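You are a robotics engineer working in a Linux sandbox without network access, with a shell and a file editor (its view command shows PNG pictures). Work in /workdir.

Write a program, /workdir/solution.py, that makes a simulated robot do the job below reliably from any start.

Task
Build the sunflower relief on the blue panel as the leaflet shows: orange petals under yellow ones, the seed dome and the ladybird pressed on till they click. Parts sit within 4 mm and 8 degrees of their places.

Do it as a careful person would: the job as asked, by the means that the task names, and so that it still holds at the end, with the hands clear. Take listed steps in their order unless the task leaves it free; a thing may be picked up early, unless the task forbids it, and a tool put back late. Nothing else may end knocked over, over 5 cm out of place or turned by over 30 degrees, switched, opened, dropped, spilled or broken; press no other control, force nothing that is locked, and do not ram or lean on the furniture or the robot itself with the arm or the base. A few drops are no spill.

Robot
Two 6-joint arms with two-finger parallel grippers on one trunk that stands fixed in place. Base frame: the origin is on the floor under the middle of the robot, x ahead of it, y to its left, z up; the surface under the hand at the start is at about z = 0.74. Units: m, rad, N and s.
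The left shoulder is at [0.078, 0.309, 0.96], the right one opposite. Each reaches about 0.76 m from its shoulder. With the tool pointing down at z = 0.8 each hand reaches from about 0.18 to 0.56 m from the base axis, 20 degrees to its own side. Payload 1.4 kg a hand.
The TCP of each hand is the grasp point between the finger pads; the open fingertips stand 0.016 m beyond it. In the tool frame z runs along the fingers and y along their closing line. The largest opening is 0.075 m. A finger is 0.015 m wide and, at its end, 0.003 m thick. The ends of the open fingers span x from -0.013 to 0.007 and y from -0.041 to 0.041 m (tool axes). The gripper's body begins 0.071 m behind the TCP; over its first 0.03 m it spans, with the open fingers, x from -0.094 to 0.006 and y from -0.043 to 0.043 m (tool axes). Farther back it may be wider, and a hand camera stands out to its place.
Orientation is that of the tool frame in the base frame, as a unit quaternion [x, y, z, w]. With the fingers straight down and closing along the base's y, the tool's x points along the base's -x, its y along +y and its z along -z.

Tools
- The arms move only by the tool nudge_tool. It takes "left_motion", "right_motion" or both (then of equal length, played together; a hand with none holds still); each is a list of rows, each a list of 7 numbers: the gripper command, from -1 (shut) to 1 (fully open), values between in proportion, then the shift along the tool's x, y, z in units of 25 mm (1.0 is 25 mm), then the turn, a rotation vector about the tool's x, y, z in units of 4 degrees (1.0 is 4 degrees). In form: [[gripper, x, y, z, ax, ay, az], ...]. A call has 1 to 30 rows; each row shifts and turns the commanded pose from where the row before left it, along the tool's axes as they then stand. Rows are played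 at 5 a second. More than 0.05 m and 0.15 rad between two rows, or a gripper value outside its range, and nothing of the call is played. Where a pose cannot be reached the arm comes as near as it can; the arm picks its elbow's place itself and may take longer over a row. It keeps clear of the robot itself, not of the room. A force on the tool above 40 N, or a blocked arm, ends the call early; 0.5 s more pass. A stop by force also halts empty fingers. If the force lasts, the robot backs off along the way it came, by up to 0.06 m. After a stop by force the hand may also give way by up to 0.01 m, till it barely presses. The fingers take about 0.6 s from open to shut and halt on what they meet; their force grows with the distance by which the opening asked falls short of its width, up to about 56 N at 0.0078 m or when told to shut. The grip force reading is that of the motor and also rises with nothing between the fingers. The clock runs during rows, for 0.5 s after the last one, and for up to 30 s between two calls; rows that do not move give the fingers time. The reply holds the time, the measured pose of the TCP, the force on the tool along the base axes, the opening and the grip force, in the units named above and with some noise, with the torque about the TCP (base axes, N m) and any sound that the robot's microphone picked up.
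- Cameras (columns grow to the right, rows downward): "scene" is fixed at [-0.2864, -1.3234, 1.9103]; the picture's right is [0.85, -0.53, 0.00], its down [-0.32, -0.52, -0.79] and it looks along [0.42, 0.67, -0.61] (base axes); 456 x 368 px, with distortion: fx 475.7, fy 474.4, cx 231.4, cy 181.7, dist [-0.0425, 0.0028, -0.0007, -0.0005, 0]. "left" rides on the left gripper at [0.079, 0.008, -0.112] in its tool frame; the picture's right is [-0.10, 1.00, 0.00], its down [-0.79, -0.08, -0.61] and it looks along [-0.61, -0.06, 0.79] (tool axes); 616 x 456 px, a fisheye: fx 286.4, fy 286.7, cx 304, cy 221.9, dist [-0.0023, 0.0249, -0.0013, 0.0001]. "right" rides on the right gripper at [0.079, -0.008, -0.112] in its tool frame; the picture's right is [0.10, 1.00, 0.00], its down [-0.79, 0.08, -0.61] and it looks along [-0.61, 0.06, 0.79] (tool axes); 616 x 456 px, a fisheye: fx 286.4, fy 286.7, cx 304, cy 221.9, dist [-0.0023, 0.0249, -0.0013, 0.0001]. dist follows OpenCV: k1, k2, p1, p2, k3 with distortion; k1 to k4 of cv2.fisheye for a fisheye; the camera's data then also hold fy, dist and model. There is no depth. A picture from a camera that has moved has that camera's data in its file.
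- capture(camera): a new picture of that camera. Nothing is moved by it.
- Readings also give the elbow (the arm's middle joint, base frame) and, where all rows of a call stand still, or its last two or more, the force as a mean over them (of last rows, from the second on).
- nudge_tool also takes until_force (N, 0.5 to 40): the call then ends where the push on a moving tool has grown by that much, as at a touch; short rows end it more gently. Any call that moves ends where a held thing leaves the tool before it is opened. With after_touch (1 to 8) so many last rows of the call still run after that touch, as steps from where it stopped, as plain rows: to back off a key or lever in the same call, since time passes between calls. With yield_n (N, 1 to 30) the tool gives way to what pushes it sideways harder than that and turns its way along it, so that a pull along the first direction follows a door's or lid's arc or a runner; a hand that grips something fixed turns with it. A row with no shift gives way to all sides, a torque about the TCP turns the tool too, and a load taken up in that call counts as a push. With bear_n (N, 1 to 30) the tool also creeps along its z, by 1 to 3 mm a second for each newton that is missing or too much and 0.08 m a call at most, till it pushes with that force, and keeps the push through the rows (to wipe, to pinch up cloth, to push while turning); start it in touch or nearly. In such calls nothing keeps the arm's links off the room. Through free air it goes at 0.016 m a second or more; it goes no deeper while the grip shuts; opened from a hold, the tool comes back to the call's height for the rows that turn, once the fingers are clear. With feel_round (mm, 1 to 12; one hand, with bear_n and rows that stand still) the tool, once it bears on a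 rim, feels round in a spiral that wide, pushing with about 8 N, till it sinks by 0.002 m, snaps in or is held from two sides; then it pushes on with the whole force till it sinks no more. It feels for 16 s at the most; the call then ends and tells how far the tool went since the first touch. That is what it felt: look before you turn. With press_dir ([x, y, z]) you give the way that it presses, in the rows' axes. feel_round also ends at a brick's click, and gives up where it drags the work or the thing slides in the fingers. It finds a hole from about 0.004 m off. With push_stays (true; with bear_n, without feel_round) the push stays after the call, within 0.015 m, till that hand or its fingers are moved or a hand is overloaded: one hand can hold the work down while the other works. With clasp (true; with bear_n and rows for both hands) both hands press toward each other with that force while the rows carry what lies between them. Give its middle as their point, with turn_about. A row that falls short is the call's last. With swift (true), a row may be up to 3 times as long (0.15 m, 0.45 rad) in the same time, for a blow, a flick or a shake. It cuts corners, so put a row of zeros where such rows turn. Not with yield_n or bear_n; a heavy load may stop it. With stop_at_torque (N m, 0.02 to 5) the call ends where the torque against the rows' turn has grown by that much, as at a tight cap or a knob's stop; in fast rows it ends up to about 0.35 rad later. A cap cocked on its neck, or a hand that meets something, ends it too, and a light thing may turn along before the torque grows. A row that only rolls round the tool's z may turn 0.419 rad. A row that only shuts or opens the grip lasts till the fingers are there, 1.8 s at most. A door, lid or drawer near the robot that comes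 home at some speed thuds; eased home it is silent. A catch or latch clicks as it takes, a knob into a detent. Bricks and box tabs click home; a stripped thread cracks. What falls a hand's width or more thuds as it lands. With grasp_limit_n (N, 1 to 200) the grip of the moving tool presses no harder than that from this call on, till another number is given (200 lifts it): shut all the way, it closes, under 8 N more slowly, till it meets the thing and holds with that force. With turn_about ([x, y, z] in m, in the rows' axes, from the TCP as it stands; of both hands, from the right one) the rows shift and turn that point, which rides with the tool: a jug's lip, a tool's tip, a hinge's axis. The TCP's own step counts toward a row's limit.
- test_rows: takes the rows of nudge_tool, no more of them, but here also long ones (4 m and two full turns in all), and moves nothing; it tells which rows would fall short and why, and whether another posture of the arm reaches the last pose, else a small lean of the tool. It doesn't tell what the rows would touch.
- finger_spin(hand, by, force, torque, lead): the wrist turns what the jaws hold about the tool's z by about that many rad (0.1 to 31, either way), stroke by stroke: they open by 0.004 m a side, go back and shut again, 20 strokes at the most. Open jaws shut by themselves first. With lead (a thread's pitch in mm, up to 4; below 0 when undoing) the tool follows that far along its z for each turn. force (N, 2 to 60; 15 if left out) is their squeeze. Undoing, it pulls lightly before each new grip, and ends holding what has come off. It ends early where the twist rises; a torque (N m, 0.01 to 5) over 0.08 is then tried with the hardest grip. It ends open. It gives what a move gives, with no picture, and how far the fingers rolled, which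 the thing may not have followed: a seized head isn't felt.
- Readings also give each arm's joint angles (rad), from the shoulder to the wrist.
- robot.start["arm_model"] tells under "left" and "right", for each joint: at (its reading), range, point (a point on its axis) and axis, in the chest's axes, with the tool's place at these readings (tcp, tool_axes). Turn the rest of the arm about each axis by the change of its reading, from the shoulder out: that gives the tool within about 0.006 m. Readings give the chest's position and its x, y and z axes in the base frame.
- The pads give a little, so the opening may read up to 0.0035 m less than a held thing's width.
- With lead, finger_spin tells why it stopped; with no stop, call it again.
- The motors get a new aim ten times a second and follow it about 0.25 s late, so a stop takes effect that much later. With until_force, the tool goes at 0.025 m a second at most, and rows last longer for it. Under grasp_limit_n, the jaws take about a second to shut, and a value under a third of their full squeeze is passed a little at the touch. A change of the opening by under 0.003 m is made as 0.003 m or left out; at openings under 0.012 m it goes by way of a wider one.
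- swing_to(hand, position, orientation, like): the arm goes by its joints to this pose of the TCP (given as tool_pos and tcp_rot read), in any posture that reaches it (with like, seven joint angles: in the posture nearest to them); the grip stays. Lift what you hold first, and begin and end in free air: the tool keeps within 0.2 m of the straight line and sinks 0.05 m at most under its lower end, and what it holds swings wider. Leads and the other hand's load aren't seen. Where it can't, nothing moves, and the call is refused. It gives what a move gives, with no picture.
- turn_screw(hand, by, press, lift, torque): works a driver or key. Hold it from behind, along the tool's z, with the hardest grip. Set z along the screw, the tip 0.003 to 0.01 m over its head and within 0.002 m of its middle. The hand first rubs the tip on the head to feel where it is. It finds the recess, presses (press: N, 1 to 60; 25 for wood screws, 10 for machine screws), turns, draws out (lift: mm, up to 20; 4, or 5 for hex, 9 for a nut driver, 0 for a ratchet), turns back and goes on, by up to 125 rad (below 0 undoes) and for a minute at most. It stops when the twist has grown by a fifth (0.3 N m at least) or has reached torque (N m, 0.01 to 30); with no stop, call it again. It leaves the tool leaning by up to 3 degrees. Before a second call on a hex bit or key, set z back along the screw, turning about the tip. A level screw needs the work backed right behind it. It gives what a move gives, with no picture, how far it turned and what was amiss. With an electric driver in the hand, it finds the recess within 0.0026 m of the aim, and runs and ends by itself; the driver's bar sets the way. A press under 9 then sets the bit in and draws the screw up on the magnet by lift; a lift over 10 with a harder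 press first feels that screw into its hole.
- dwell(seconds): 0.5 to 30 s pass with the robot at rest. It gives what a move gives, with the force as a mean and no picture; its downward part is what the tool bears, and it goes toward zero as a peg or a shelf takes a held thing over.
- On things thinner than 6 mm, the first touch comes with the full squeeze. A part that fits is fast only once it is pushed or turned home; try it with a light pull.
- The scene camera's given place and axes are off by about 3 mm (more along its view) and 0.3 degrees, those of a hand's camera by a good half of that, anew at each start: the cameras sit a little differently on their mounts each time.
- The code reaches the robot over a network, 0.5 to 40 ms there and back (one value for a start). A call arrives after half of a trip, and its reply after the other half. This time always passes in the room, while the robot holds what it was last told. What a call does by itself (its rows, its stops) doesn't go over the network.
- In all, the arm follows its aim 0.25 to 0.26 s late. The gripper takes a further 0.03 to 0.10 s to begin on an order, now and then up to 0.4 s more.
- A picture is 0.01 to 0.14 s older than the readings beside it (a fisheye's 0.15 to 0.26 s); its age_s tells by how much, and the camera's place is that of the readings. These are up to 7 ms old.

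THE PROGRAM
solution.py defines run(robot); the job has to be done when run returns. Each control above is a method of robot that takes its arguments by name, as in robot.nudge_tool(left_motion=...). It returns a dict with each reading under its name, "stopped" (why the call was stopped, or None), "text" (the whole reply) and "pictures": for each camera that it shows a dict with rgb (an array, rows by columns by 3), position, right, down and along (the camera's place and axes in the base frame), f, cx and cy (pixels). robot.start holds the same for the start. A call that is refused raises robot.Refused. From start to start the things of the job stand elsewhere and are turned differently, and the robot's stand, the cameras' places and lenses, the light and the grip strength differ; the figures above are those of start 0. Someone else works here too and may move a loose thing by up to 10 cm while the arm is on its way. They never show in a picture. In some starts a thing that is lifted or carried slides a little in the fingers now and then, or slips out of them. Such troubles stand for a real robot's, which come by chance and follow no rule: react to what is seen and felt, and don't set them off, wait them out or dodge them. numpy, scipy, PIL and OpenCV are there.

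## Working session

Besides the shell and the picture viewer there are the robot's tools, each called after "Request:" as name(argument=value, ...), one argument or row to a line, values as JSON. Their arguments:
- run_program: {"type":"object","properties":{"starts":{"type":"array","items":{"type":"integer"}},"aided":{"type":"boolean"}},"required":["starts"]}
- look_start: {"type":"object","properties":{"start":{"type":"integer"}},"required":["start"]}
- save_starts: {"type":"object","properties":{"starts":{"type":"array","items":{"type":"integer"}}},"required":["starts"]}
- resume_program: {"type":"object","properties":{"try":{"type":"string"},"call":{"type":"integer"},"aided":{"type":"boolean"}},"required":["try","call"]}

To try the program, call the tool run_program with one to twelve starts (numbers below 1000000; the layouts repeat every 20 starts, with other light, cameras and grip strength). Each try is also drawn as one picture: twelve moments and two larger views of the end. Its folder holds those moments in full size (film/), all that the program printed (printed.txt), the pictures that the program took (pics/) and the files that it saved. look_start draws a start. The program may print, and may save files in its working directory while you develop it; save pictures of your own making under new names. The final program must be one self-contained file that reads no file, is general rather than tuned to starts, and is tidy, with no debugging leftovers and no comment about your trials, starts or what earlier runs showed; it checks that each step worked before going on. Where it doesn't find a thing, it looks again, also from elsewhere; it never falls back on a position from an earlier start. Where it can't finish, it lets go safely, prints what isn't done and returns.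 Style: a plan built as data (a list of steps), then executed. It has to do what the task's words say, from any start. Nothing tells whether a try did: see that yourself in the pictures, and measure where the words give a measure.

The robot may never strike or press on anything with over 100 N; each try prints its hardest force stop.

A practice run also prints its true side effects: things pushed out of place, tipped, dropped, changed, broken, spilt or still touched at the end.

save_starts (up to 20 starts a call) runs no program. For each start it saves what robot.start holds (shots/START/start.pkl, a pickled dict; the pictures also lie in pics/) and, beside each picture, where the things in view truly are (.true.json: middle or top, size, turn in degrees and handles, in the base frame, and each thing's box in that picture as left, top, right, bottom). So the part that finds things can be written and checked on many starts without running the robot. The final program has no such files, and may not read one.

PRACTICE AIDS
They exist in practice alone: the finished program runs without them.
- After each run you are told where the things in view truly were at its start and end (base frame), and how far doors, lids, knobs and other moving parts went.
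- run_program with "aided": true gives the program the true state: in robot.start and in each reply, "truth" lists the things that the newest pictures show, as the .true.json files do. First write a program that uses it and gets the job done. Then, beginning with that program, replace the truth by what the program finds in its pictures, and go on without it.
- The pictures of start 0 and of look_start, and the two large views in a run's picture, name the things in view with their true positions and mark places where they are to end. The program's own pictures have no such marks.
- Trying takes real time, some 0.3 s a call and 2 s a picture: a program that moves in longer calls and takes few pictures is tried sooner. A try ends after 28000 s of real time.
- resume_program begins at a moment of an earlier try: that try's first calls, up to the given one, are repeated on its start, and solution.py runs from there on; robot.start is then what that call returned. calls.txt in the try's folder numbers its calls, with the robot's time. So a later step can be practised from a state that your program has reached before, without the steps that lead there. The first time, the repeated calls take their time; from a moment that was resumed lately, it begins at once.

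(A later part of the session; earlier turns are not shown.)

View /workdir/v/a.png

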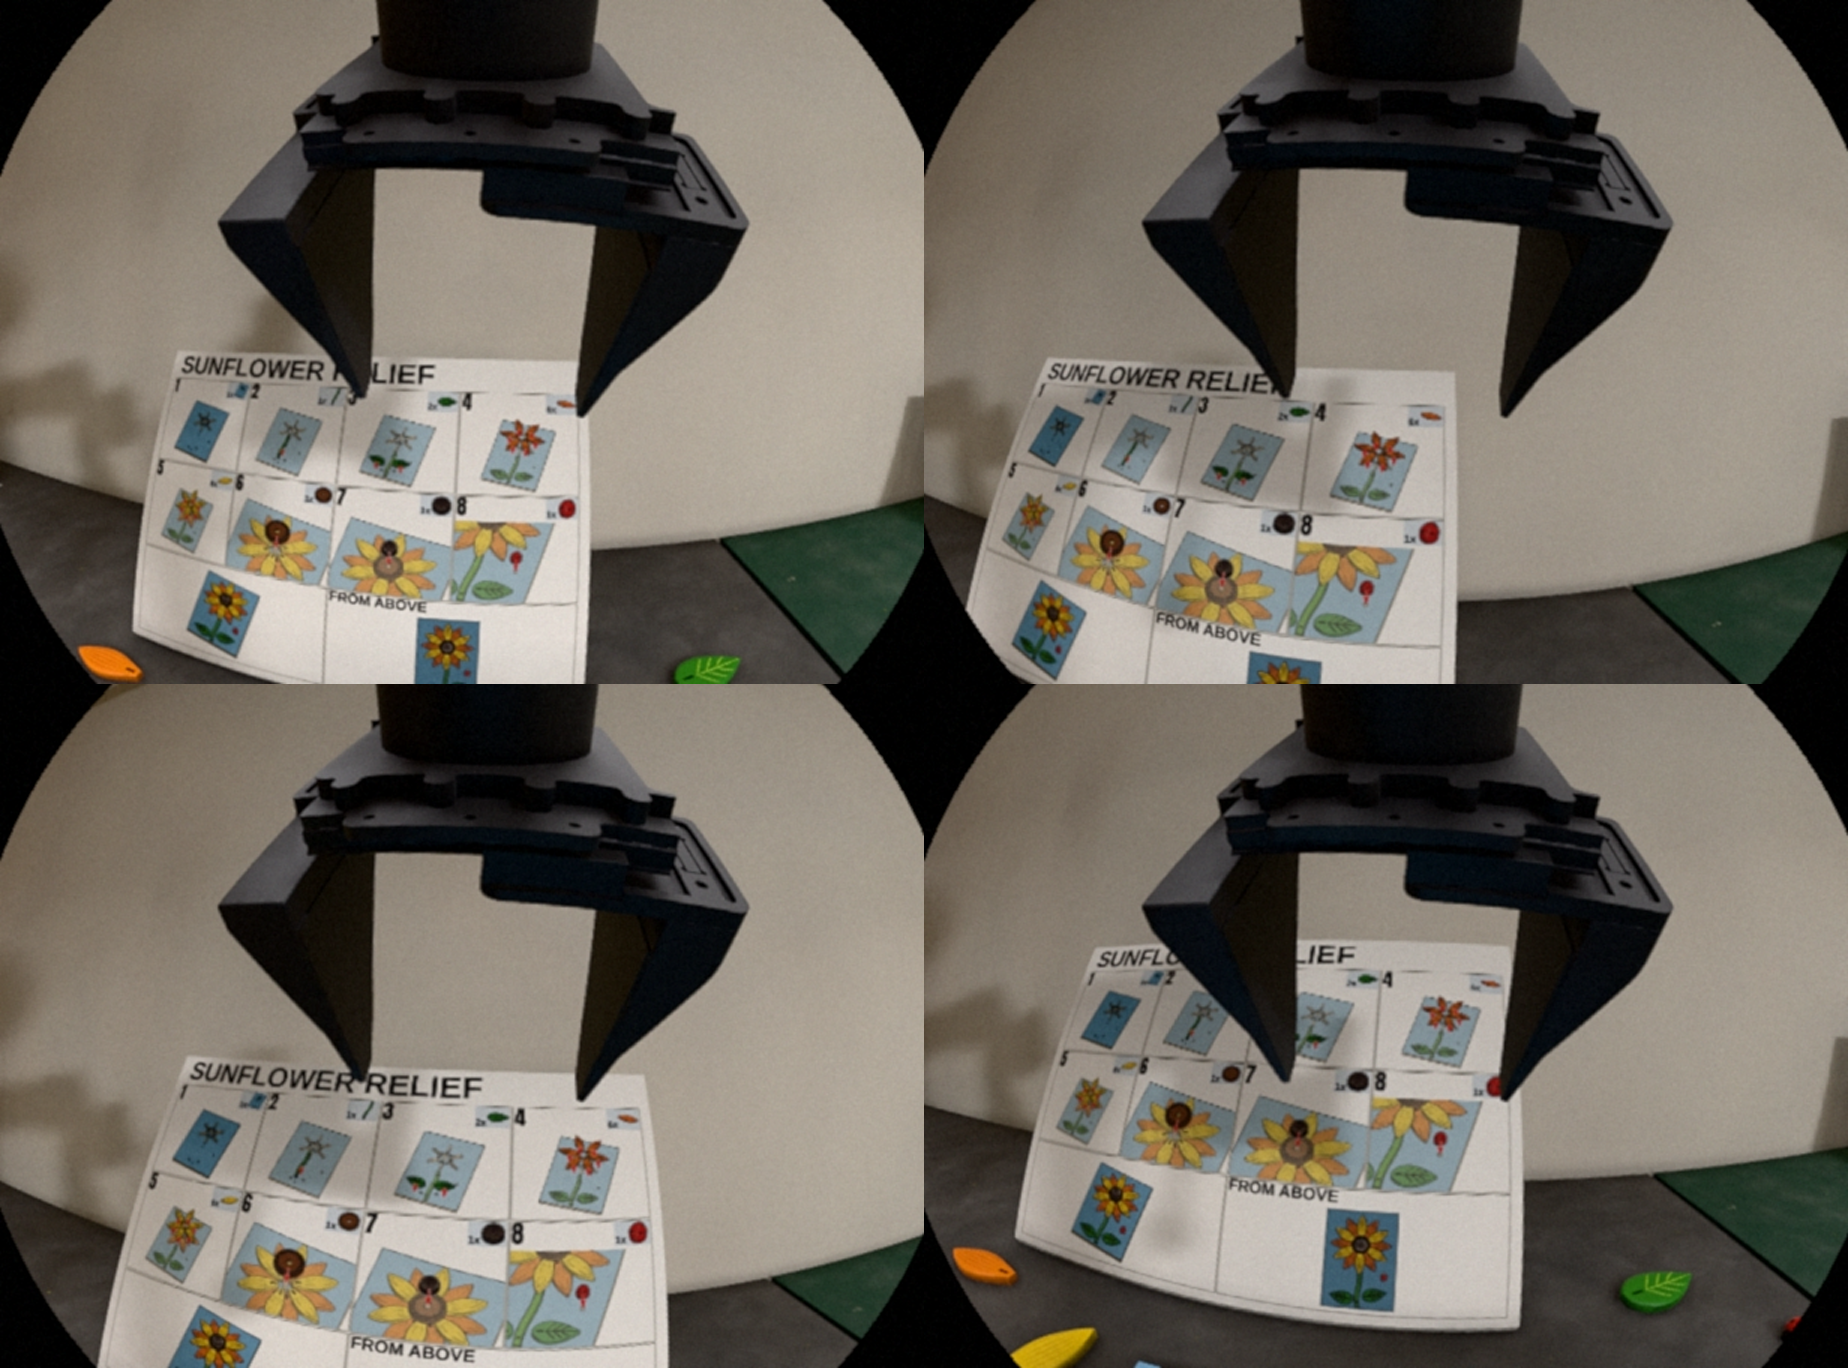

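View /workdir/v/b.png

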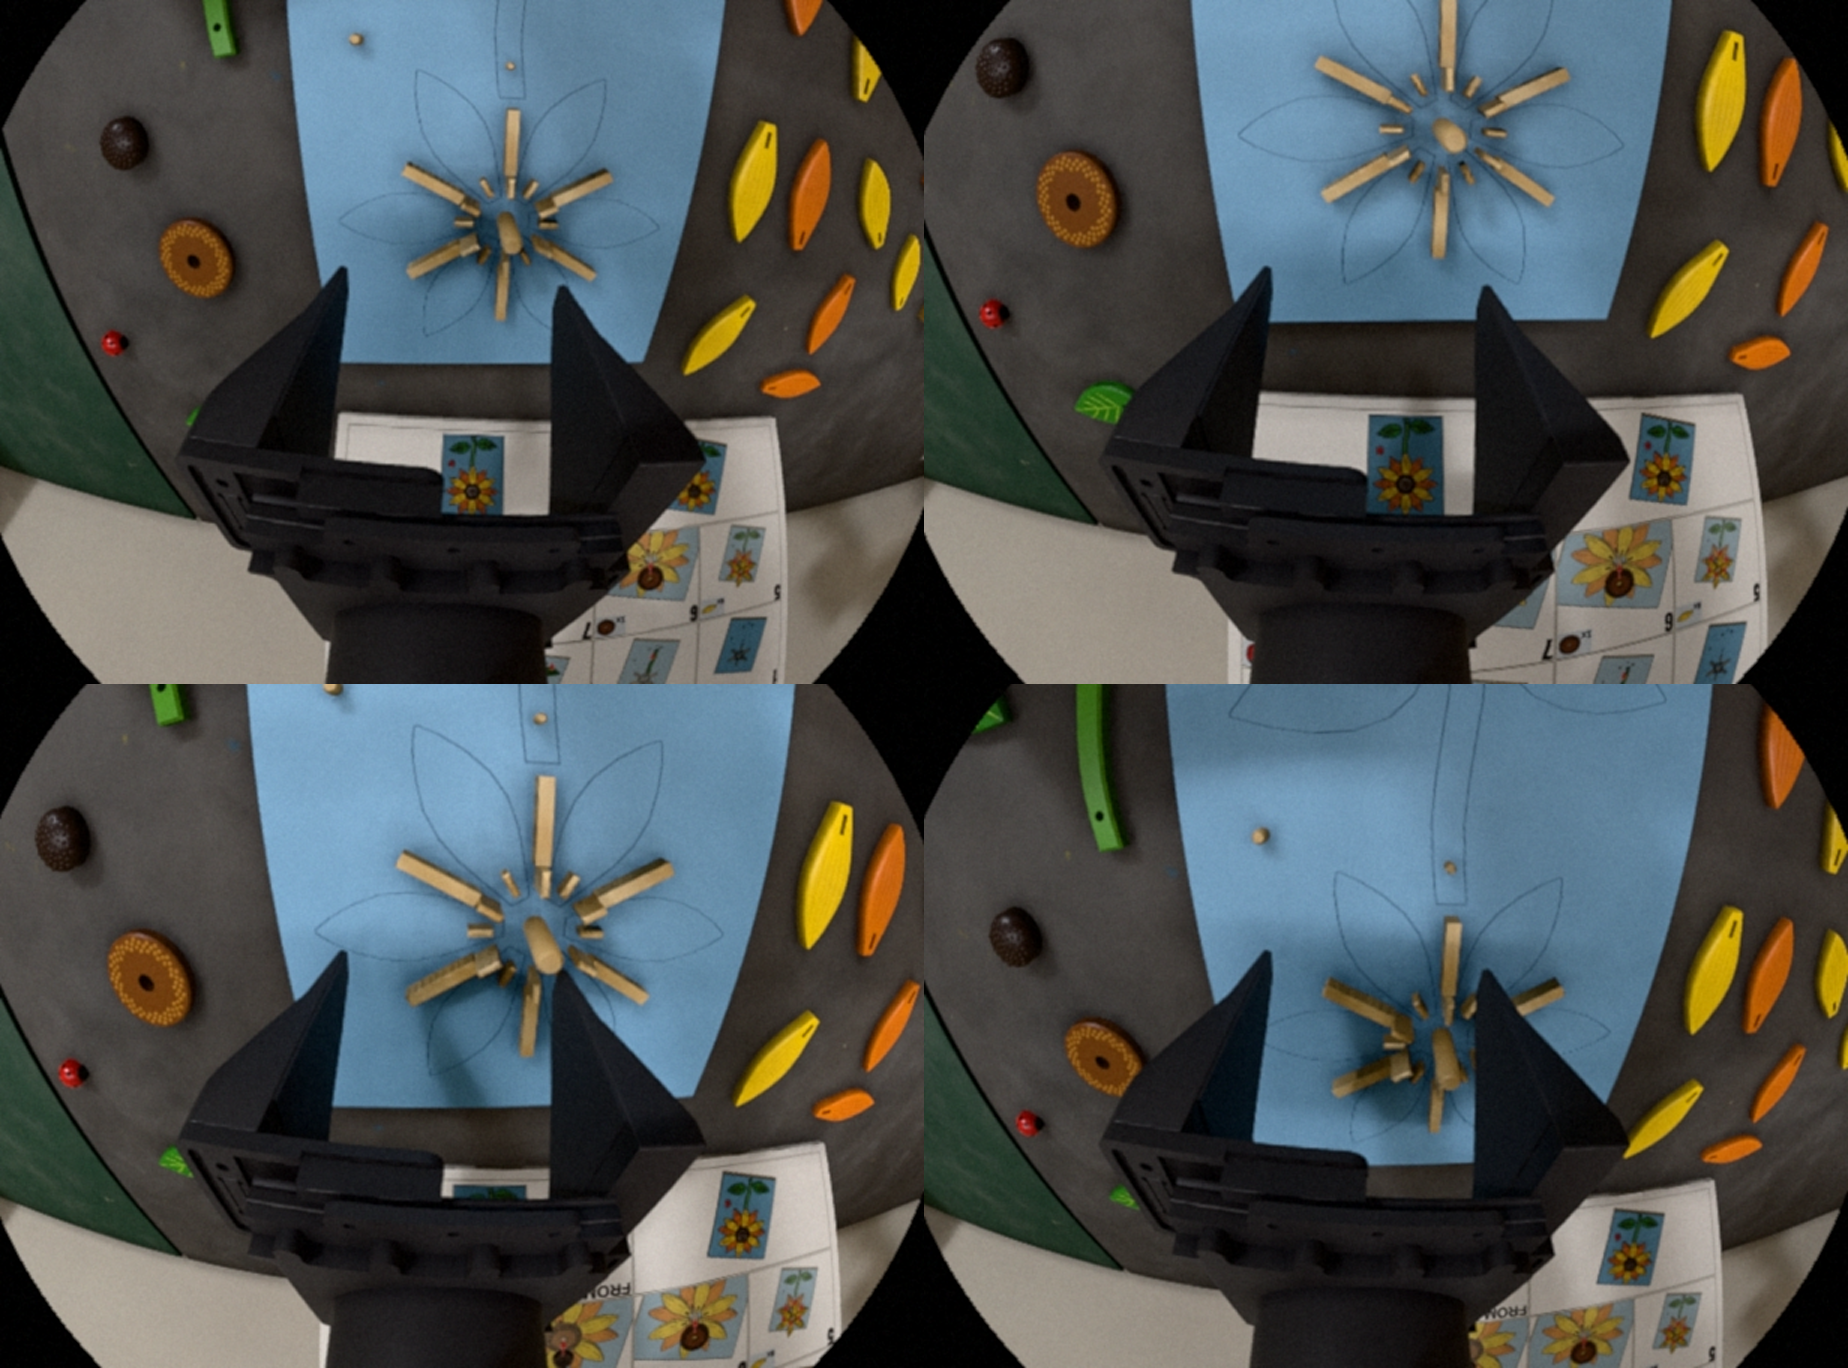

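```bash
cd /workdir; cat > kin.py <<'E'
import numpy as np, pickle
from scipy.spatial.transform import Rotation as Ro
def T(R=np.eye(3),p=(0,0,0)):
    M=np.eye(4);M[:3,:3]=R;M[:3,3]=p;return M
def rv(v): return Ro.from_rotvec(v).as_matrix()
def fk(m,q,chest=np.array([0,0,0.96])):
    M=np.eye(4)
    for a,p,q0,qi in zip(m['axis'],m['point'],m['at'],q):
        R=rv(np.array(a)*(qi-q0)); M=M@T(R,np.array(p)-R@p)
    M=M@T(np.array(m['tool_axes']).T,m['tcp']); M[:3,3]+=chest
    return M
if __name__=='__main__':
    np.set_printoptions(precision=4,suppress=True,linewidth=160)
    for i in [0,1,6]:
      d=pickle.load(open(f'shots/{i}/start.pkl','rb'))
      for h in ['left','right']:
        m=d['arm_model'][h]
        q=[0,0,0,np.pi/2,np.pi/2,np.pi/2,0]
        M=np.eye(4)
        print(i,h)
        for a,p,q0,qi in zip(m['axis'],m['point'],m['at'],q):
            print('  ',M[:3,:3]@a,(M@np.r_[p,1])[:3])
            R=rv(np.array(a)*(qi-q0)); M=M@T(R,np.array(p)-R@p)
        print(fk(m,q,np.zeros(3))[:3])
    d=pickle.load(open(f'shots/6/start.pkl','rb'))
    for tag,r in pickle.load(open('runs/003_start6/log.pkl','rb')):
        if 'right_tool_pos' in r: print(fk(d['arm_model']['right'],r['right_joint angles'])[:3,3]-r['right_tool_pos'])
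    import json
    for i in range(20):
        L={}
        for c in ['scene','right','left']:
            for t in json.load(open(f'shots/{i}/pics/000_{c}.true.json'))['things']: L[(t['name'],tuple(t['centre']))]=t
        o=[]
        for (n,c),t in L.items():
            rl=np.hypot(c[0]-.06,c[1]-.3); rr=np.hypot(c[0]-.06,c[1]+.3)
            if min(rl,rr)>0.53 or min(rl,rr)<0.22:
                az=np.degrees(np.arctan2(c[1]-(.3 if rl<rr else -.3),c[0]-.06))
                o.append(f"{n[:2]} {'L' if rl<rr else 'R'} {min(rl,rr):.3f} rel{(t['yaw']-az+90)%180-90:.0f}")
        print(i,o)
E
python3 kin.py
```

```text
0 left
   [ 0.  0. -1.] [ 0.06    0.3    -0.0409]
   [-0.  1.  0.] [0.08 0.3  0.  ]
   [0. 0. 0.] [ 0.08  0.3  -0.  ]
   [-0.  1.  0.] [0.08   0.2999 0.264 ]
   [-0.  1. -0.] [0.3251 0.3    0.324 ]
   [ 1.     -0.0001  0.    ] [0.3646 0.3    0.25  ]
   [-0. -0.  1.] [0.325  0.3    0.2147]
[[-1.     -0.      0.      0.2811]
 [-0.      1.      0.      0.3   ]
 [-0.      0.     -1.      0.0837]]
0 right
   [0. 0. 1.] [ 0.06   -0.3    -0.0409]
   [0. 1. 0.] [ 0.08   -0.2999 -0.    ]
   [0. 0. 0.] [ 0.08   -0.2999 -0.    ]
   [ 0.  1. -0.] [ 0.08   -0.3     0.2641]
   [ 0.  1. -0.] [ 0.325 -0.3    0.324]
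   [-1.      0.      0.0001] [ 0.3645 -0.3     0.2501]
   [-0.     -0.0001 -1.    ] [ 0.325  -0.3     0.2147]
[[-1.      0.     -0.      0.2811]
 [-0.      1.     -0.0001 -0.3   ]
 [ 0.     -0.0001 -1.      0.0837]]
1 left
   [ 0.  0. -1.] [ 0.06    0.3    -0.0409]
   [-0.  1.  0.] [0.08 0.3  0.  ]
   [0. 0. 0.] [0.08 0.3  0.  ]
   [-0.  1.  0.] [0.08  0.3   0.264]
   [-0.  1.  0.] [0.325 0.3   0.324]
   [1.     0.     0.0001] [0.3645 0.3    0.25  ]
   [-0.0001 -0.0001  1.    ] [0.325  0.3    0.2147]
[[-1.     -0.0002  0.0001  0.2811]
 [-0.0001  1.      0.0001  0.3001]
 [-0.0001  0.0001 -1.      0.0836]]
1 right
   [0. 0. 1.] [ 0.06   -0.3    -0.0409]
   [0.0001 1.     0.    ] [ 0.0799 -0.3    -0.    ]
   [0. 0. 0.] [ 0.0799 -0.3    -0.    ]
   [ 0.0001  1.     -0.    ] [ 0.08  -0.3    0.264]
   [0.0001 1.     0.    ] [ 0.3249 -0.2999  0.324 ]
   [-1.      0.0001  0.0001] [ 0.3645 -0.3     0.25  ]
   [-0.0001  0.0001 -1.    ] [ 0.325  -0.3     0.2147]
[[-1.      0.0001 -0.0001  0.281 ]
 [ 0.0001  1.      0.0001 -0.3   ]
 [ 0.      0.0001 -1.      0.0838]]
6 left
   [ 0.  0. -1.] [ 0.06    0.3    -0.0409]
   [-0.  1.  0.] [ 0.08  0.3  -0.  ]
   [0. 0. 0.] [ 0.08  0.3  -0.  ]
   [-0.  1. -0.] [0.08  0.3   0.264]
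   [-0.  1. -0.] [0.325 0.3   0.324]
   [1.0001 0.     0.0001] [0.3645 0.3    0.25  ]
   [-0.0002  0.0001  1.    ] [0.325  0.3    0.2147]
[[-1.      0.      0.0002  0.281 ]
 [-0.      1.     -0.0001  0.3   ]
 [-0.0002 -0.0001 -1.      0.0837]]
6 right
   [0. 0. 1.] [ 0.06   -0.3    -0.0409]
   [-0.  1.  0.] [ 0.08 -0.3   0.  ]
   [0. 0. 0.] [ 0.08 -0.3   0.  ]
   [-0.  1. -0.] [ 0.0799 -0.2999  0.264 ]
   [-0.  1. -0.] [ 0.325  -0.2999  0.324 ]
   [-1.     -0.      0.0001] [ 0.3644 -0.3     0.25  ]
   [-0.0001 -0.     -1.    ] [ 0.325  -0.3     0.2147]
[[-1.     -0.0001 -0.0001  0.281 ]
 [-0.      1.     -0.     -0.3   ]
 [ 0.0001 -0.     -1.      0.0837]]
[ 0.     -0.0001 -0.0003]
[-0.0001 -0.0001 -0.0003]
[ 0.0003 -0.0005  0.0004]
[-0.0001 -0.      0.    ]
[0.0001 0.0003 0.    ]
[-0.0001 -0.0003  0.0003]
[-0.0001  0.0003  0.0001]
[-0.0005  0.      0.0001]
[ 0.0002 -0.0002  0.0006]
[-0.0002 -0.0002 -0.0002]
[ 0.0005 -0.0001  0.0002]
[-0.0002  0.0002  0.0003]
0 ['or R 0.585 rel66', 'or L 0.624 rel11', 'or L 0.670 rel42', 'or L 0.723 rel-66', 'se R 0.632 rel-42']
1 ['or L 0.636 rel7', 'or L 0.599 rel9', 'ye L 0.541 rel27']
2 ['or L 0.675 rel-32', 'or L 0.576 rel32', 'ye L 0.538 rel30', 'fl R 0.536 rel-74']
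3 ['or L 0.543 rel-38', 'ye L 0.220 rel-16']
4 ['or R 0.720 rel39', 'or R 0.601 rel-24', 'or L 0.558 rel76', 'ye L 0.625 rel24', 'ye R 0.539 rel-13', 'ye L 0.704 rel-41']
5 ['or L 0.216 rel7', 'ye L 0.562 rel-36']
6 ['ye L 0.179 rel12', 'gr R 0.197 rel89', 'gr R 0.557 rel-68', 'fl R 0.194 rel-79']
7 ['or L 0.627 rel2', 'ye L 0.200 rel67', 'ye L 0.567 rel70', 'gr R 0.220 rel15']
8 ['or L 0.567 rel8', 'or L 0.198 rel-14', 'or L 0.197 rel40', 'or L 0.579 rel30', 'ye L 0.539 rel33', 'fl R 0.206 rel-23']
9 ['or L 0.640 rel-79', 'ye L 0.219 rel55', 'ye L 0.530 rel41']
10 ['or L 0.213 rel61', 'or L 0.610 rel-45']
11 ['or L 0.575 rel-7', 'or L 0.546 rel14', 'ye L 0.571 rel31', 'ye L 0.608 rel-69']
12 ['or R 0.540 rel-51']
13 ['or L 0.575 rel23', 'ye L 0.195 rel46']
14 ['ye R 0.567 rel66', 'ye L 0.630 rel42']
15 ['or L 0.539 rel5', 'ye L 0.574 rel20', 'fl R 0.165 rel4']
16 ['ye L 0.575 rel-25', 'ye L 0.194 rel-12', 'ye L 0.672 rel34']
17 ['or L 0.565 rel27', 'or L 0.605 rel20', 'or L 0.690 rel88', 'ye R 0.645 rel-26', 'ye L 0.536 rel42', 'fl R 0.564 rel1']
18 ['ye R 0.532 rel-32']
19 ['ye L 0.563 rel-53']
```

```bash
cd /workdir; cat > solution.py <<'E'
import numpy as np, time, pickle
from scipy.spatial.transform import Rotation as Ro
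def pose(yaw=0,pitch=0):
    base=np.array([[-1,0,0],[0,1,0],[0,0,-1.]])
    return Ro.from_euler('z',yaw,degrees=True).as_matrix()@Ro.from_euler('y',-pitch,degrees=True).as_matrix()@base
def run(robot):
    log=[]
    def show(tag,r):
        log.append((tag,r))
        if 'right_tool_pos' in r: print(tag,r['time'],r['right_tool_pos'],r['right_tcp_rot'],r['right_joint angles'],r.get('right_mean force',r['right_ft_force']))
    def cap(): show('cap',robot.capture(camera='right'))
    def go(p,yaw=0,pitch=0):
        try:
            r=robot.swing_to(hand='right',position=list(p),orientation=list(Ro.from_matrix(pose(yaw,pitch)).as_quat()))
            show(f'swing {p} {yaw} {pitch}',r)
            show('dwell',robot.dwell(seconds=1))
            cap()
        except robot.Refused as e: print('refused',p,e)
    def nud(x=0,y=0,z=0,c=False):
        show(f'n {x} {y} {z}',robot.nudge_tool(right_motion=[[1,x/25,y/25,z/25,0,0,0]]))
        if c: show('dwell',robot.dwell(seconds=.5)); cap()
    show('start',robot.start)
    go([0.42,-0.175,0.83])
    for k in range(3): show('dwell',robot.dwell(seconds=1))
    for k in range(2): nud()
    for ax in range(3):
        for s in [1]*6+[-1]*12+[1]*6:
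            v=[0,0,0]; v[ax]=s; nud(*v,c=(ax<2))
    pickle.dump(log,open('log.pkl','wb'))
E
```

```text
(no output)
```

Request:
run_program(
  starts=[6],
)

```text
start 6: the program ran to its end; ended at 109 s after 176 calls; force stops 0; side effects: none; picture: runs/004_start6/film.png
truly, at the start (base frame, m): blue relief panel middle [0.362, -0.175, 0.763], turned -88.0 degrees; orange petal middle [0.235, -0.012, 0.745], turned 2.0 degrees; orange petal middle [0.372, 0.038, 0.745], turned -173.0 degrees; orange petal middle [0.329, 0.21, 0.744], turned 89.0 degrees; orange petal middle [0.241, 0.136, 0.744], turned 152.0 degrees; orange petal middle [0.546, 0.124, 0.744], turned 92.0 degrees; orange petal middle [0.467, 0.121, 0.745], turned -3.0 degrees; yellow petal middle [0.257, 0.056, 0.745], turned -179.0 degrees; yellow petal middle [0.234, 0.257, 0.744], turned -2.0 degrees; yellow petal middle [0.373, -0.016, 0.745], turned 2.0 degrees; yellow petal middle [0.364, 0.114, 0.744], turned -141.0 degrees; yellow petal middle [0.494, 0.002, 0.744], turned -26.0 degrees; yellow petal middle [0.414, 0.206, 0.744], turned -155.0 degrees; green leaf middle [0.224, -0.409, 0.744], turned 55.0 degrees; green leaf middle [0.605, -0.413, 0.744], turned -80.0 degrees; flower stem middle [0.252, -0.329, 0.744], turned -88.0 degrees
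truly, at the end (base frame, m): blue relief panel middle [0.362, -0.175, 0.763], turned -88.0 degrees; orange petal middle [0.235, -0.012, 0.745], turned 2.0 degrees; orange petal middle [0.372, 0.038, 0.745], turned -173.0 degrees; orange petal middle [0.329, 0.21, 0.744], turned 89.0 degrees; orange petal middle [0.241, 0.136, 0.744], turned 152.0 degrees; orange petal middle [0.546, 0.124, 0.744], turned 92.0 degrees; orange petal middle [0.467, 0.121, 0.745], turned -3.0 degrees; yellow petal middle [0.257, 0.056, 0.745], turned -179.0 degrees; yellow petal middle [0.234, 0.257, 0.744], turned -2.0 degrees; yellow petal middle [0.373, -0.016, 0.745], turned 2.0 degrees; yellow petal middle [0.364, 0.114, 0.744], turned -141.0 degrees; yellow petal middle [0.494, 0.002, 0.744], turned -26.0 degrees; yellow petal middle [0.414, 0.206, 0.744], turned -155.0 degrees; green leaf middle [0.224, -0.409, 0.744], turned 55.0 degrees; green leaf middle [0.605, -0.413, 0.744], turned -80.0 degrees; flower stem middle [0.252, -0.329, 0.744], turned -88.0 degrees
-0.1, 1.1]
n 0 0 1 96.1 [0.4211, -0.1757, 0.8275] [0.0, 1.0, 0.003, 0.003] [0.297, 0.693, 0.0, 1.506, 0.937, 1.567, 0.297] [0.7, -1.1, 0.7]
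n 0 0 -1 96.8 [0.4206, -0.1747, 0.827] [0.0, 1.0, 0.003, 0.003] [0.298, 0.693, 0.0, 1.506, 0.937, 1.567, 0.298] [-1.9, -1.3, 0.5]
n 0 0 -1 97.5 [0.4206, -0.1754, 0.8276] [0.0, 1.0, 0.003, 0.002] [0.297, 0.693, 0.0, 1.506, 0.939, 1.567, 0.298] [1.2, -0.2, 0.2]
n 0 0 -1 98.2 [0.4207, -0.1754, 0.8274] [0.0, 1.0, 0.003, 0.002] [0.297, 0.693, 0.0, 1.506, 0.939, 1.567, 0.298] [-0.3, -0.5, 0.3]
n 0 0 -1 98.9 [0.4206, -0.1754, 0.8275] [0.0, 1.0, 0.002, 0.002] [0.297, 0.693, 0.0, 1.506, 0.939, 1.567, 0.298] [-1.4, 0.6, 0.2]
n 0 0 -1 99.7 [0.4204, -0.1753, 0.8288] [0.0, 1.0, 0.002, 0.001] [0.298, 0.693, 0.0, 1.501, 0.946, 1.567, 0.298] [-2.3, -1.4, -0.3]
n 0 0 -1 100.4 [0.4208, -0.1752, 0.829] [0.0, 1.0, 0.002, 0.002] [0.297, 0.693, 0.0, 1.501, 0.944, 1.567, 0.298] [0.2, 0.0, -0.2]
n 0 0 -1 101.1 [0.42, -0.1755, 0.8292] [0.0, 1.0, 0.002, 0.0] [0.297, 0.691, 0.0, 1.501, 0.948, 1.567, 0.298] [0.0, 0.1, -0.2]
n 0 0 -1 101.8 [0.4196, -0.1759, 0.8293] [0.001, 1.0, 0.001, -0.001] [0.297, 0.691, 0.0, 1.501, 0.951, 1.567, 0.298] [-1.2, -0.3, -1.0]
n 0 0 -1 102.5 [0.4197, -0.1757, 0.8299] [0.0, 1.0, 0.001, -0.002] [0.297, 0.691, 0.0, 1.496, 0.955, 1.567, 0.298] [-0.9, 0.2, -0.6]
n 0 0 -1 103.2 [0.4201, -0.1757, 0.8311] [0.0, 1.0, 0.001, -0.002] [0.297, 0.691, 0.0, 1.494, 0.958, 1.567, 0.298] [0.2, -0.1, -0.6]
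n 0 0 -1 103.9 [0.4198, -0.1758, 0.8316] [0.0, 1.0, 0.001, -0.003] [0.297, 0.691, 0.0, 1.492, 0.962, 1.567, 0.298] [-0.5, 0.4, -0.8]
n 0 0 -1 104.7 [0.42, -0.1759, 0.8325] [0.001, 1.0, 0.001, -0.002] [0.297, 0.691, 0.0, 1.489, 0.965, 1.567, 0.297] [1.0, 0.9, 0.2]
n 0 0 1 105.4 [0.4201, -0.1755, 0.8323] [0.0, 1.0, 0.001, -0.002] [0.297, 0.691, 0.0, 1.489, 0.965, 1.567, 0.298] [0.1, 0.9, -0.3]
n 0 0 1 106.1 [0.4201, -0.1754, 0.8322] [0.0, 1.0, 0.001, -0.002] [0.297, 0.691, 0.0, 1.489, 0.963, 1.567, 0.298] [1.2, 0.0, -1.6]
n 0 0 1 106.8 [0.4203, -0.1752, 0.8321] [0.0, 1.0, 0.001, -0.002] [0.298, 0.691, 0.0, 1.489, 0.963, 1.567, 0.298] [0.9, -0.4, 0.3]
n 0 0 1 107.5 [0.4195, -0.1752, 0.8311] [0.0, 1.0, 0.001, -0.002] [0.298, 0.691, 0.0, 1.494, 0.96, 1.567, 0.298] [3.9, 0.4, 0.1]
n 0 0 1 108.2 [0.4194, -0.1755, 0.8306] [0.0, 1.0, 0.001, -0.003] [0.298, 0.691, 0.0, 1.496, 0.958, 1.567, 0.298] [1.7, -0.2, 0.2]
n 0 0 1 109.0 [0.4193, -0.1759, 0.8305] [0.0, 1.0, 0.001, -0.003] [0.297, 0.693, 0.0, 1.496, 0.958, 1.567, 0.298] [-0.4, 0.0, 0.3]
```

```bash
cd /workdir; python3 - <<'E'
import pickle,numpy as np
from scipy.spatial.transform import Rotation as Ro
np.set_printoptions(precision=1,suppress=True,linewidth=160)
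L=pickle.load(open('runs/004_start6/log.pkl','rb'))
c=np.zeros(3); p0=np.array([.42,-.175,.83])
for tag,r in L:
    if tag.startswith('n '): v=np.array([float(x) for x in tag.split()[1:]]); c+=v*[-1,1,-1]
    if 'right_tool_pos' in r:
        if tag!='dwell' or r['time']<8: print(tag,c,(np.array(r['right_tool_pos'])-p0)*1000,np.degrees((Ro.from_quat(r['right_tcp_rot'])*Ro.from_quat([0,1,0,0]).inv()).as_rotvec()),end=' | ')
    else: print((r['pictures']['right']['position']-p0)*1000)
E
```

```text
start [0. 0. 0.] [-114.3   39.5  126.9] [ 0.7 -0.2  0. ] | swing [0.42, -0.175, 0.83] 0 0 [0. 0. 0.] [ 0.1 -0.3 -1.2] [ 0.3 -0.2 -0.2] | dwell [0. 0. 0.] [-0.3 -0.1 -1. ] [ 0.2 -0.1 -0.2] | [-79.6  -8.2 111.7]
dwell [0. 0. 0.] [-0.3 -0.1 -1. ] [ 0.2 -0.1 -0.2] | dwell [0. 0. 0.] [-0.2 -0.1 -1. ] [ 0.2 -0.1 -0.2] | dwell [0. 0. 0.] [-0.2 -0.1 -0.9] [ 0.2 -0.1 -0.2] | n 0 0 0 [0. 0. 0.] [-0.2 -0.1 -0.9] [ 0.2 -0.1 -0.2] | n 0 0 0 [0. 0. 0.] [-0.2 -0.1 -0.9] [ 0.2 -0.1 -0.2] | n 1 0 0 [-1.  0.  0.] [ 0.2  0.8 -1. ] [ 0.3 -0.2 -0.1] | [-79.6  -7.8 111.7]
n 1 0 0 [-2.  0.  0.] [-0.6  0.8 -1.1] [ 0.2 -0.2  0. ] | [-80.4  -7.9 111.4]
n 1 0 0 [-3.  0.  0.] [-1.6  0.  -1.4] [ 0.2  0.1 -0.1] | [-80.8  -8.1 111.4]
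n 1 0 0 [-4.  0.  0.] [-4.6 -0.3 -2.1] [ 0.1  0.5 -0.1] | [-83.   -8.6 111.3]
n 1 0 0 [-5.  0.  0.] [-4.7 -0.5 -2.1] [ 0.1  0.5 -0.1] | [-83.   -8.6 111.4]
n 1 0 0 [-6.  0.  0.] [-6.9 -1.  -2.2] [0.  0.6 0. ] | [-85.   -8.7 111.4]
n -1 0 0 [-5.  0.  0.] [-7.1 -1.2 -2.3] [ 0.   0.6 -0.1] | [-85.   -8.6 111.3]
n -1 0 0 [-4.  0.  0.] [-5.4 -1.2 -1.7] [ 0.1  0.3 -0.1] | [-83.8  -9.1 111.7]
n -1 0 0 [-3.  0.  0.] [-4.2 -0.5 -0.7] [ 0.2  0.1 -0.1] | [-82.9  -8.7 112.2]
n -1 0 0 [-2.  0.  0.] [-1.9 -0.3  0.2] [ 0.2 -0.2 -0.1] | [-81.6  -8.5 112.9]
n -1 0 0 [-1.  0.  0.] [-0.9 -0.1  1.1] [ 0.2 -0.3 -0.2] | [-80.7  -8.7 113.5]
n -1 0 0 [0. 0. 0.] [0.1 0.1 1.1] [ 0.2 -0.3 -0.2] | [-79.6  -8.  113.2]
n -1 0 0 [1. 0. 0.] [1.1 0.5 0.4] [ 0.3 -0.3 -0.1] | [-78.9  -7.7 112.6]
n -1 0 0 [2. 0. 0.] [1.1 0.5 0.4] [ 0.3 -0.3 -0.1] | [-78.9  -7.7 112.6]
n -1 0 0 [3. 0. 0.] [2.7 0.  0.4] [ 0.3 -0.3 -0.2] | [-77.5  -7.9 112.6]
n -1 0 0 [4. 0. 0.] [3.9 0.8 0.7] [ 0.3 -0.5 -0.2] | [-75.7  -7.4 113. ]
n -1 0 0 [5. 0. 0.] [5.3 0.8 1.3] [ 0.3 -0.5 -0.2] | [-74.5  -7.1 113.6]
n -1 0 0 [6. 0. 0.] [5.8 1.3 1.9] [ 0.3 -0.6 -0.2] | [-74.3  -7.3 114. ]
n 1 0 0 [5. 0. 0.] [6.  1.3 1.9] [ 0.3 -0.6 -0.2] | [-74.3  -7.3 114. ]
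n 1 0 0 [4. 0. 0.] [6.1 1.7 1.9] [ 0.3 -0.6 -0.1] | [-74.5  -7.  113.8]
n 1 0 0 [3. 0. 0.] [4.5 1.4 0.9] [ 0.3 -0.2 -0.1] | [-75.4  -7.1 113.4]
n 1 0 0 [2. 0. 0.] [ 3.   0.5 -0.1] [ 0.2  0.  -0.2] | [-76.3  -7.7 112.7]
n 1 0 0 [1. 0. 0.] [ 0.8  0.2 -1.2] [ 0.1  0.3 -0.1] | [-77.6  -8.1 111.9]
n 1 0 0 [0. 0. 0.] [-0.2 -1.1 -1.6] [ 0.1  0.3 -0.2] | [-79.3  -8.5 111.5]
n 0 1 0 [0. 1. 0.] [-1.4  0.1 -2.1] [ 0.   0.6 -0.1] | [-79.5  -8.  111.5]
n 0 1 0 [0. 2. 0.] [-1.6  0.9 -2.3] [0.  0.6 0. ] | [-79.5  -7.2 111.4]
n 0 1 0 [0. 3. 0.] [-1.7  1.2 -2.3] [0.  0.6 0. ] | [-79.6  -6.8 111.5]
n 0 1 0 [0. 4. 0.] [-1.6  1.8 -1.9] [0.  0.6 0. ] | [-79.7  -6.5 111.5]
n 0 1 0 [0. 5. 0.] [-2.1  3.5 -2. ] [0.  0.6 0.1] | [-80.2  -4.7 111.7]
n 0 1 0 [0. 6. 0.] [-2.   3.5 -2. ] [0.  0.5 0.1] | [-80.2  -4.7 111.8]
n 0 -1 0 [0. 5. 0.] [-2.   3.5 -1.9] [0.  0.5 0.1] | [-80.2  -4.7 111.8]
n 0 -1 0 [0. 4. 0.] [-1.8  3.  -1.8] [0.  0.5 0. ] | [-80.1  -5.  111.8]
n 0 -1 0 [0. 3. 0.] [-1.8  2.8 -1.8] [0.  0.5 0. ] | [-80.2  -5.5 111.6]
n 0 -1 0 [0. 2. 0.] [-0.9  2.  -2. ] [ 0.1  0.5 -0.1] | [-79.9  -6.  111.2]
n 0 -1 0 [0. 1. 0.] [-2.   1.6 -2.2] [ 0.1  0.5 -0.1] | [-80.7  -6.6 111.6]
n 0 -1 0 [0. 0. 0.] [-2.7  0.6 -2.9] [ 0.   0.6 -0.1] | [-81.   -7.5 110.7]
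n 0 -1 0 [ 0. -1.  0.] [-2.6 -0.3 -2.8] [ 0.   0.6 -0.1] | [-80.5  -8.7 110.7]
n 0 -1 0 [ 0. -2.  0.] [-1.7 -1.  -2.5] [ 0.1  0.3 -0.1] | [-80.5  -9.  111. ]
n 0 -1 0 [ 0. -3.  0.] [-2.1 -1.  -2.6] [ 0.   0.5 -0.1] | [-80.5  -9.  111. ]
n 0 -1 0 [ 0. -4.  0.] [-1.9 -2.6 -2.3] [ 0.   0.5 -0.1] | [-80.2 -10.5 110.9]
n 0 -1 0 [ 0. -5.  0.] [-2.3 -4.5 -2.8] [ 0.   0.6 -0.1] | [-80.1 -12.1 111.2]
n 0 -1 0 [ 0. -6.  0.] [-1.6 -5.1 -1.8] [ 0.   0.5 -0.1] | [-79.9 -13.1 111.7]
n 0 1 0 [ 0. -5.  0.] [-1.6 -4.9 -1.8] [ 0.1  0.5 -0.1] | [-79.9 -13.  111.7]
n 0 1 0 [ 0. -4.  0.] [-2.  -4.  -1.9] [0.  0.5 0. ] | [-80.4 -12.1 111.6]
n 0 1 0 [ 0. -3.  0.] [-2.  -3.6 -1.8] [0.  0.5 0. ] | [-80.5 -11.8 111.6]
n 0 1 0 [ 0. -2.  0.] [-2.3 -2.7 -1.4] [0.  0.5 0.1] | [-80.3 -11.1 111.8]
n 0 1 0 [ 0. -1.  0.] [-1.9 -2.8 -1.6] [0.1 0.3 0. ] | [-80.3 -11.1 111.8]
n 0 1 0 [0. 0. 0.] [-0.1 -1.6 -0.5] [0.2 0.1 0. ] | [-79.4 -10.  112.7]
n 0 0 1 [ 0.  0. -1.] [-0.2 -1.2 -0.3] [0.2 0.  0. ] | n 0 0 1 [ 0.  0. -2.] [-0.1 -1.4 -0.5] [0.2 0.  0. ] | n 0 0 1 [ 0.  0. -3.] [ 0.3 -1.4 -0.7] [0.2 0.  0. ] | n 0 0 1 [ 0.  0. -4.] [ 0.2 -0.8 -1.3] [ 0.2 -0.1  0. ] | n 0 0 1 [ 0.  0. -5.] [ 0.9 -0.6 -2. ] [ 0.3 -0.3  0. ] | n 0 0 1 [ 0.  0. -6.] [ 1.1 -0.7 -2.5] [ 0.3 -0.3  0. ] | n 0 0 -1 [ 0.  0. -5.] [ 0.6  0.3 -3. ] [ 0.3 -0.3  0. ] | n 0 0 -1 [ 0.  0. -4.] [ 0.6 -0.4 -2.4] [ 0.3 -0.2  0. ] | n 0 0 -1 [ 0.  0. -3.] [ 0.7 -0.4 -2.6] [ 0.3 -0.2  0. ] | n 0 0 -1 [ 0.  0. -2.] [ 0.6 -0.4 -2.5] [ 0.2 -0.2  0. ] | n 0 0 -1 [ 0.  0. -1.] [ 0.4 -0.3 -1.2] [ 0.2 -0.1  0. ] | n 0 0 -1 [0. 0. 0.] [ 0.8 -0.2 -1. ] [ 0.2 -0.2  0. ] | n 0 0 -1 [0. 0. 1.] [ 0.  -0.5 -0.8] [0.2 0.  0. ] | n 0 0 -1 [0. 0. 2.] [-0.4 -0.9 -0.7] [ 0.1  0.1 -0.1] | n 0 0 -1 [0. 0. 3.] [-0.3 -0.7 -0.1] [0.1 0.2 0. ] | n 0 0 -1 [0. 0. 4.] [ 0.1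 -0.7  1.1] [0.1 0.2 0. ] | n 0 0 -1 [0. 0. 5.] [-0.2 -0.8  1.6] [0.1 0.3 0. ] | n 0 0 -1 [0. 0. 6.] [ 0.  -0.9  2.5] [ 0.1  0.2 -0.1] | n 0 0 1 [0. 0. 5.] [ 0.1 -0.5  2.3] [0.1 0.2 0. ] | n 0 0 1 [0. 0. 4.] [ 0.1 -0.4  2.2] [0.1 0.2 0. ] | n 0 0 1 [0. 0. 3.] [ 0.3 -0.2  2.1] [0.1 0.2 0. ] | n 0 0 1 [0. 0. 2.] [-0.5 -0.2  1.1] [0.1 0.2 0. ] | n 0 0 1 [0. 0. 1.] [-0.6 -0.5  0.6] [0.1 0.3 0. ] | n 0 0 1 [0. 0. 0.] [-0.7 -0.9  0.5] [0.1 0.3 0. ] | 
```

```bash
cd /workdir; mkdir -p dev; cat > dev/base0.py <<'E'
import numpy as np, time, pickle
from scipy.spatial.transform import Rotation as Ro
def T(R=np.eye(3),p=(0,0,0)):
    M=np.eye(4);M[:3,:3]=R;M[:3,3]=p;return M
def rv(v): return Ro.from_rotvec(v).as_matrix()
def inv(M): return T(M[:3,:3].T,-M[:3,:3].T@M[:3,3])
DOWN=np.array([[-1,0,0],[0,1,0],[0,0,-1.]])
def ori(yaw=0,pitch=0,roll=0):
    return rv([0,0,np.radians(yaw)])@rv([np.radians(roll),0,0])@rv([0,-np.radians(pitch),0])@DOWN
LO=np.array([-2.58,-1.536,0.035,-1.536,0.035,-2.059]);HI=np.array([3.02,2.059,3.054,1.536,3.107,2.059])
def ik(hand,M):
    s=1 if hand=='right' else -1
    R=M[:3,:3];W=M[:3,3]-0.044*R[:,0]-0.1663*R[:,2]-np.array([0.06,-0.3*s,0.96])
    az=np.arctan2(W[1],W[0]);Z=rv([0,0,-az]);R=Z@R;W=Z@W
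    z=R[:,2];side=np.arcsin(z[1]);p=np.arctan2(z[0],-z[2])
    r=W[0]-0.074*np.sin(p)-0.02;h=W[2]+0.074*np.cos(p)
    a,b=0.264,np.hypot(.245,.06);d=np.hypot(r,h)
    c=(d*d-a*a-b*b)/(2*a*b)
    if abs(c)>1: return None
    e=np.arccos(c)
    q2=np.arctan2(r,h)-np.arctan2(b*np.sin(e),a+b*np.cos(e))
    q3=e+np.arctan2(.06,.245)
    q4=np.pi-p-q2-q3
    R0=rv([0,-p,0])@rv([side,0,0])@DOWN
    x=R0.T@R[:,0]
    q=np.array([s*az,q2,q3,q4,np.pi/2-s*side,s*np.arctan2(x[1],x[0])])
    return q
def margin(hand,M):
    q=ik(hand,M)
    if q is None: return -1
    return min((q-LO).min(),(HI-q).min(),q[2]-0.24)
E
python3 - <<'E'
import sys; sys.path.insert(0,'dev')
from base0 import *
np.set_printoptions(precision=3,suppress=True,linewidth=160)
for tag,r in pickle.load(open('runs/003_start6/log.pkl','rb'))[4:12]:
    if 'right_tool_pos' in r:
      for h in ['right','left']:
        print(ik(h,T(Ro.from_quat(r[h+'_tcp_rot']).as_matrix(),r[h+'_tool_pos'])),r[h+'_joint angles'])
for z in [0.757,0.78,0.80,0.83,0.88,0.95]:
  for pitch in [-20,0,10,20,30,40,45]:
    rs=[r for r in np.arange(0.05,0.9,0.005) if margin('right',T(ori(0,pitch),[0.06+r,-0.3,z]))>0.05]
    print(z,pitch,np.array([min(rs),max(rs)]) if rs else None,end='; ')
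  print()
E
cat dev/base0.py > solution.py; cat >> solution.py <<'E'
def run(robot):
    log=[]
    tr=[t for t in robot.start['truth'] if 'panel' in t['name']][0]
    c=np.array(tr['centre']); a=np.radians(tr['yaw']+90); Rz=rv([0,0,a])
    def go(p,yaw=0,pitch=0,roll=0):
        P=Rz@np.array([p[0],p[1],0])+[c[0],c[1],p[2]]
        M=T(ori(yaw,pitch,roll),P)
        if margin('right',M)<0.05: print('skip',p,yaw,pitch); return
        try:
            cur=np.array(last[0]['right_tool_pos']); 
            r=robot.swing_to(hand='right',position=list(P),orientation=list(Ro.from_matrix(M[:3,:3]).as_quat()))
            r=robot.dwell(seconds=.5); last[0]=r
            k=robot.capture(camera='right'); log.append((r,k))
        except robot.Refused as e: print('refused',p,e)
    last=[robot.start]
    robot.swing_to(hand='left',position=[0.25,0.35,0.95],orientation=[0,1,0,0])
    for x,y,z,yaw,p in [(0.05,0,.92,0,0),(0.05,0,.90,0,-15),(0.0,0,.88,0,-20),(-0.05,0,.86,0,-20),(-0.08,0,.82,0,-20),(-0.1,0,.80,0,0),(-0.06,0.04,.80,0,10),(-0.06,-0.05,.80,0,10),(-0.06,0,.80,0,25),(-0.04,0,.81,0,0),(0.02,-0.03,.82,0,10),(0.03,-0.04,.82,0,25),(0.03,0,.83,0,0),(0.08,0,.83,0,0),(0.11,0,.83,0,10),(0.12,0,.83,0,25),(0.13,0,.83,0,38),
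        (0.06,0.05,.83,80,0),(0.06,0.07,.83,80,25),(0.06,0.07,.83,100,38),(0.09,0.06,.83,50,35),(0.05,0,.86,90,-20),(-0.08,0.03,.83,90,-10),(-0.08,0.05,.80,90,25),(-0.08,0.05,.80,90,38),(0,0,.88,0,0),
        (0.06,-0.05,.83,-70,0),(0.06,-0.07,.83,-70,25),(0.06,-0.07,.83,-80,38),(0.11,-0.05,.83,-40,35),(0.05,0,.86,-80,-20),(-0.08,-0.03,.83,-80,-10),(-0.08,-0.05,.80,-70,25),(-0.02,-0.12,.80,-70,35),
        (0,-0.2,.86,0,0),(0.0,-0.25,.82,0,0),(0.08,-0.25,.82,0,20),(-0.05,-0.25,.82,0,0),(0,0,.9,0,0),(0,0.17,.83,0,0),(-0.07,0.17,.81,0,0),(0.06,0.17,.81,0,25)]:
        go((x,y,z),yaw,p)
    pickle.dump((robot.start,log),open('log.pkl','wb'))
E
```

```text
[0.287 0.113 1.638 0.537 1.786 0.19 ] [0.286, 0.112, 0.0, 1.639, 0.536, 1.785, 0.19]
[0.612 0.405 1.431 1.303 1.578 0.614] [0.611, 0.403, 0.0, 1.431, 1.302, 1.578, 0.613]
[0.145 0.085 1.908 0.118 1.7   0.071] [0.145, 0.086, 0.0, 1.906, 0.12, 1.7, 0.072]
[0.612 0.405 1.431 1.303 1.578 0.614] [0.613, 0.403, 0.0, 1.431, 1.302, 1.578, 0.613]
[0.407 0.176 1.785 0.168 1.918 0.209] [0.407, 0.175, 0.0, 1.787, 0.166, 1.918, 0.209]
[0.611 0.405 1.431 1.303 1.578 0.613] [0.611, 0.403, 0.0, 1.433, 1.302, 1.578, 0.613]
[0.288 0.163 1.98  0.15  1.796 0.188] [0.288, 0.162, 0.0, 1.981, 0.148, 1.794, 0.187]
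[0.612 0.405 1.431 1.303 1.578 0.614] [0.611, 0.403, 0.0, 1.433, 1.302, 1.578, 0.613]
0.757 -20 [0.05 0.4 ]; 0.757 0 [0.07 0.49]; 0.757 10 [0.11 0.53]; 0.757 20 [0.155 0.575]; 0.757 30 [0.2   0.615]; 0.757 40 [0.24  0.655]; 0.757 45 [0.26 0.67]; 
0.78 -20 [0.05  0.395]; 0.78 0 [0.055 0.485]; 0.78 10 [0.095 0.53 ]; 0.78 20 [0.14 0.57]; 0.78 30 [0.19  0.615]; 0.78 40 [0.235 0.655]; 0.78 45 [0.255 0.67 ]; 
0.8 -20 [0.05  0.385]; 0.8 0 [0.05  0.485]; 0.8 10 [0.07  0.525]; 0.8 20 [0.12 0.57]; 0.8 30 [0.17 0.61]; 0.8 40 [0.225 0.65 ]; 0.8 45 [0.25 0.67]; 
0.83 -20 [0.05 0.37]; 0.83 0 [0.05  0.475]; 0.83 10 [0.05 0.52]; 0.83 20 [0.05 0.56]; 0.83 30 [0.08  0.605]; 0.83 40 [0.195 0.65 ]; 0.83 45 [0.23  0.665]; 
0.88 -20 [0.05  0.335]; 0.88 0 [0.05  0.455]; 0.88 10 [0.05  0.505]; 0.88 20 [0.05 0.55]; 0.88 30 [0.06  0.595]; 0.88 40 [0.105 0.635]; 0.88 45 [0.13 0.66]; 
0.95 -20 [0.06 0.23]; 0.95 0 [0.05  0.405]; 0.95 10 [0.05 0.47]; 0.95 20 [0.05 0.52]; 0.95 30 [0.05  0.565]; 0.95 40 [0.075 0.615]; 0.95 45 [0.09  0.635]; 
```

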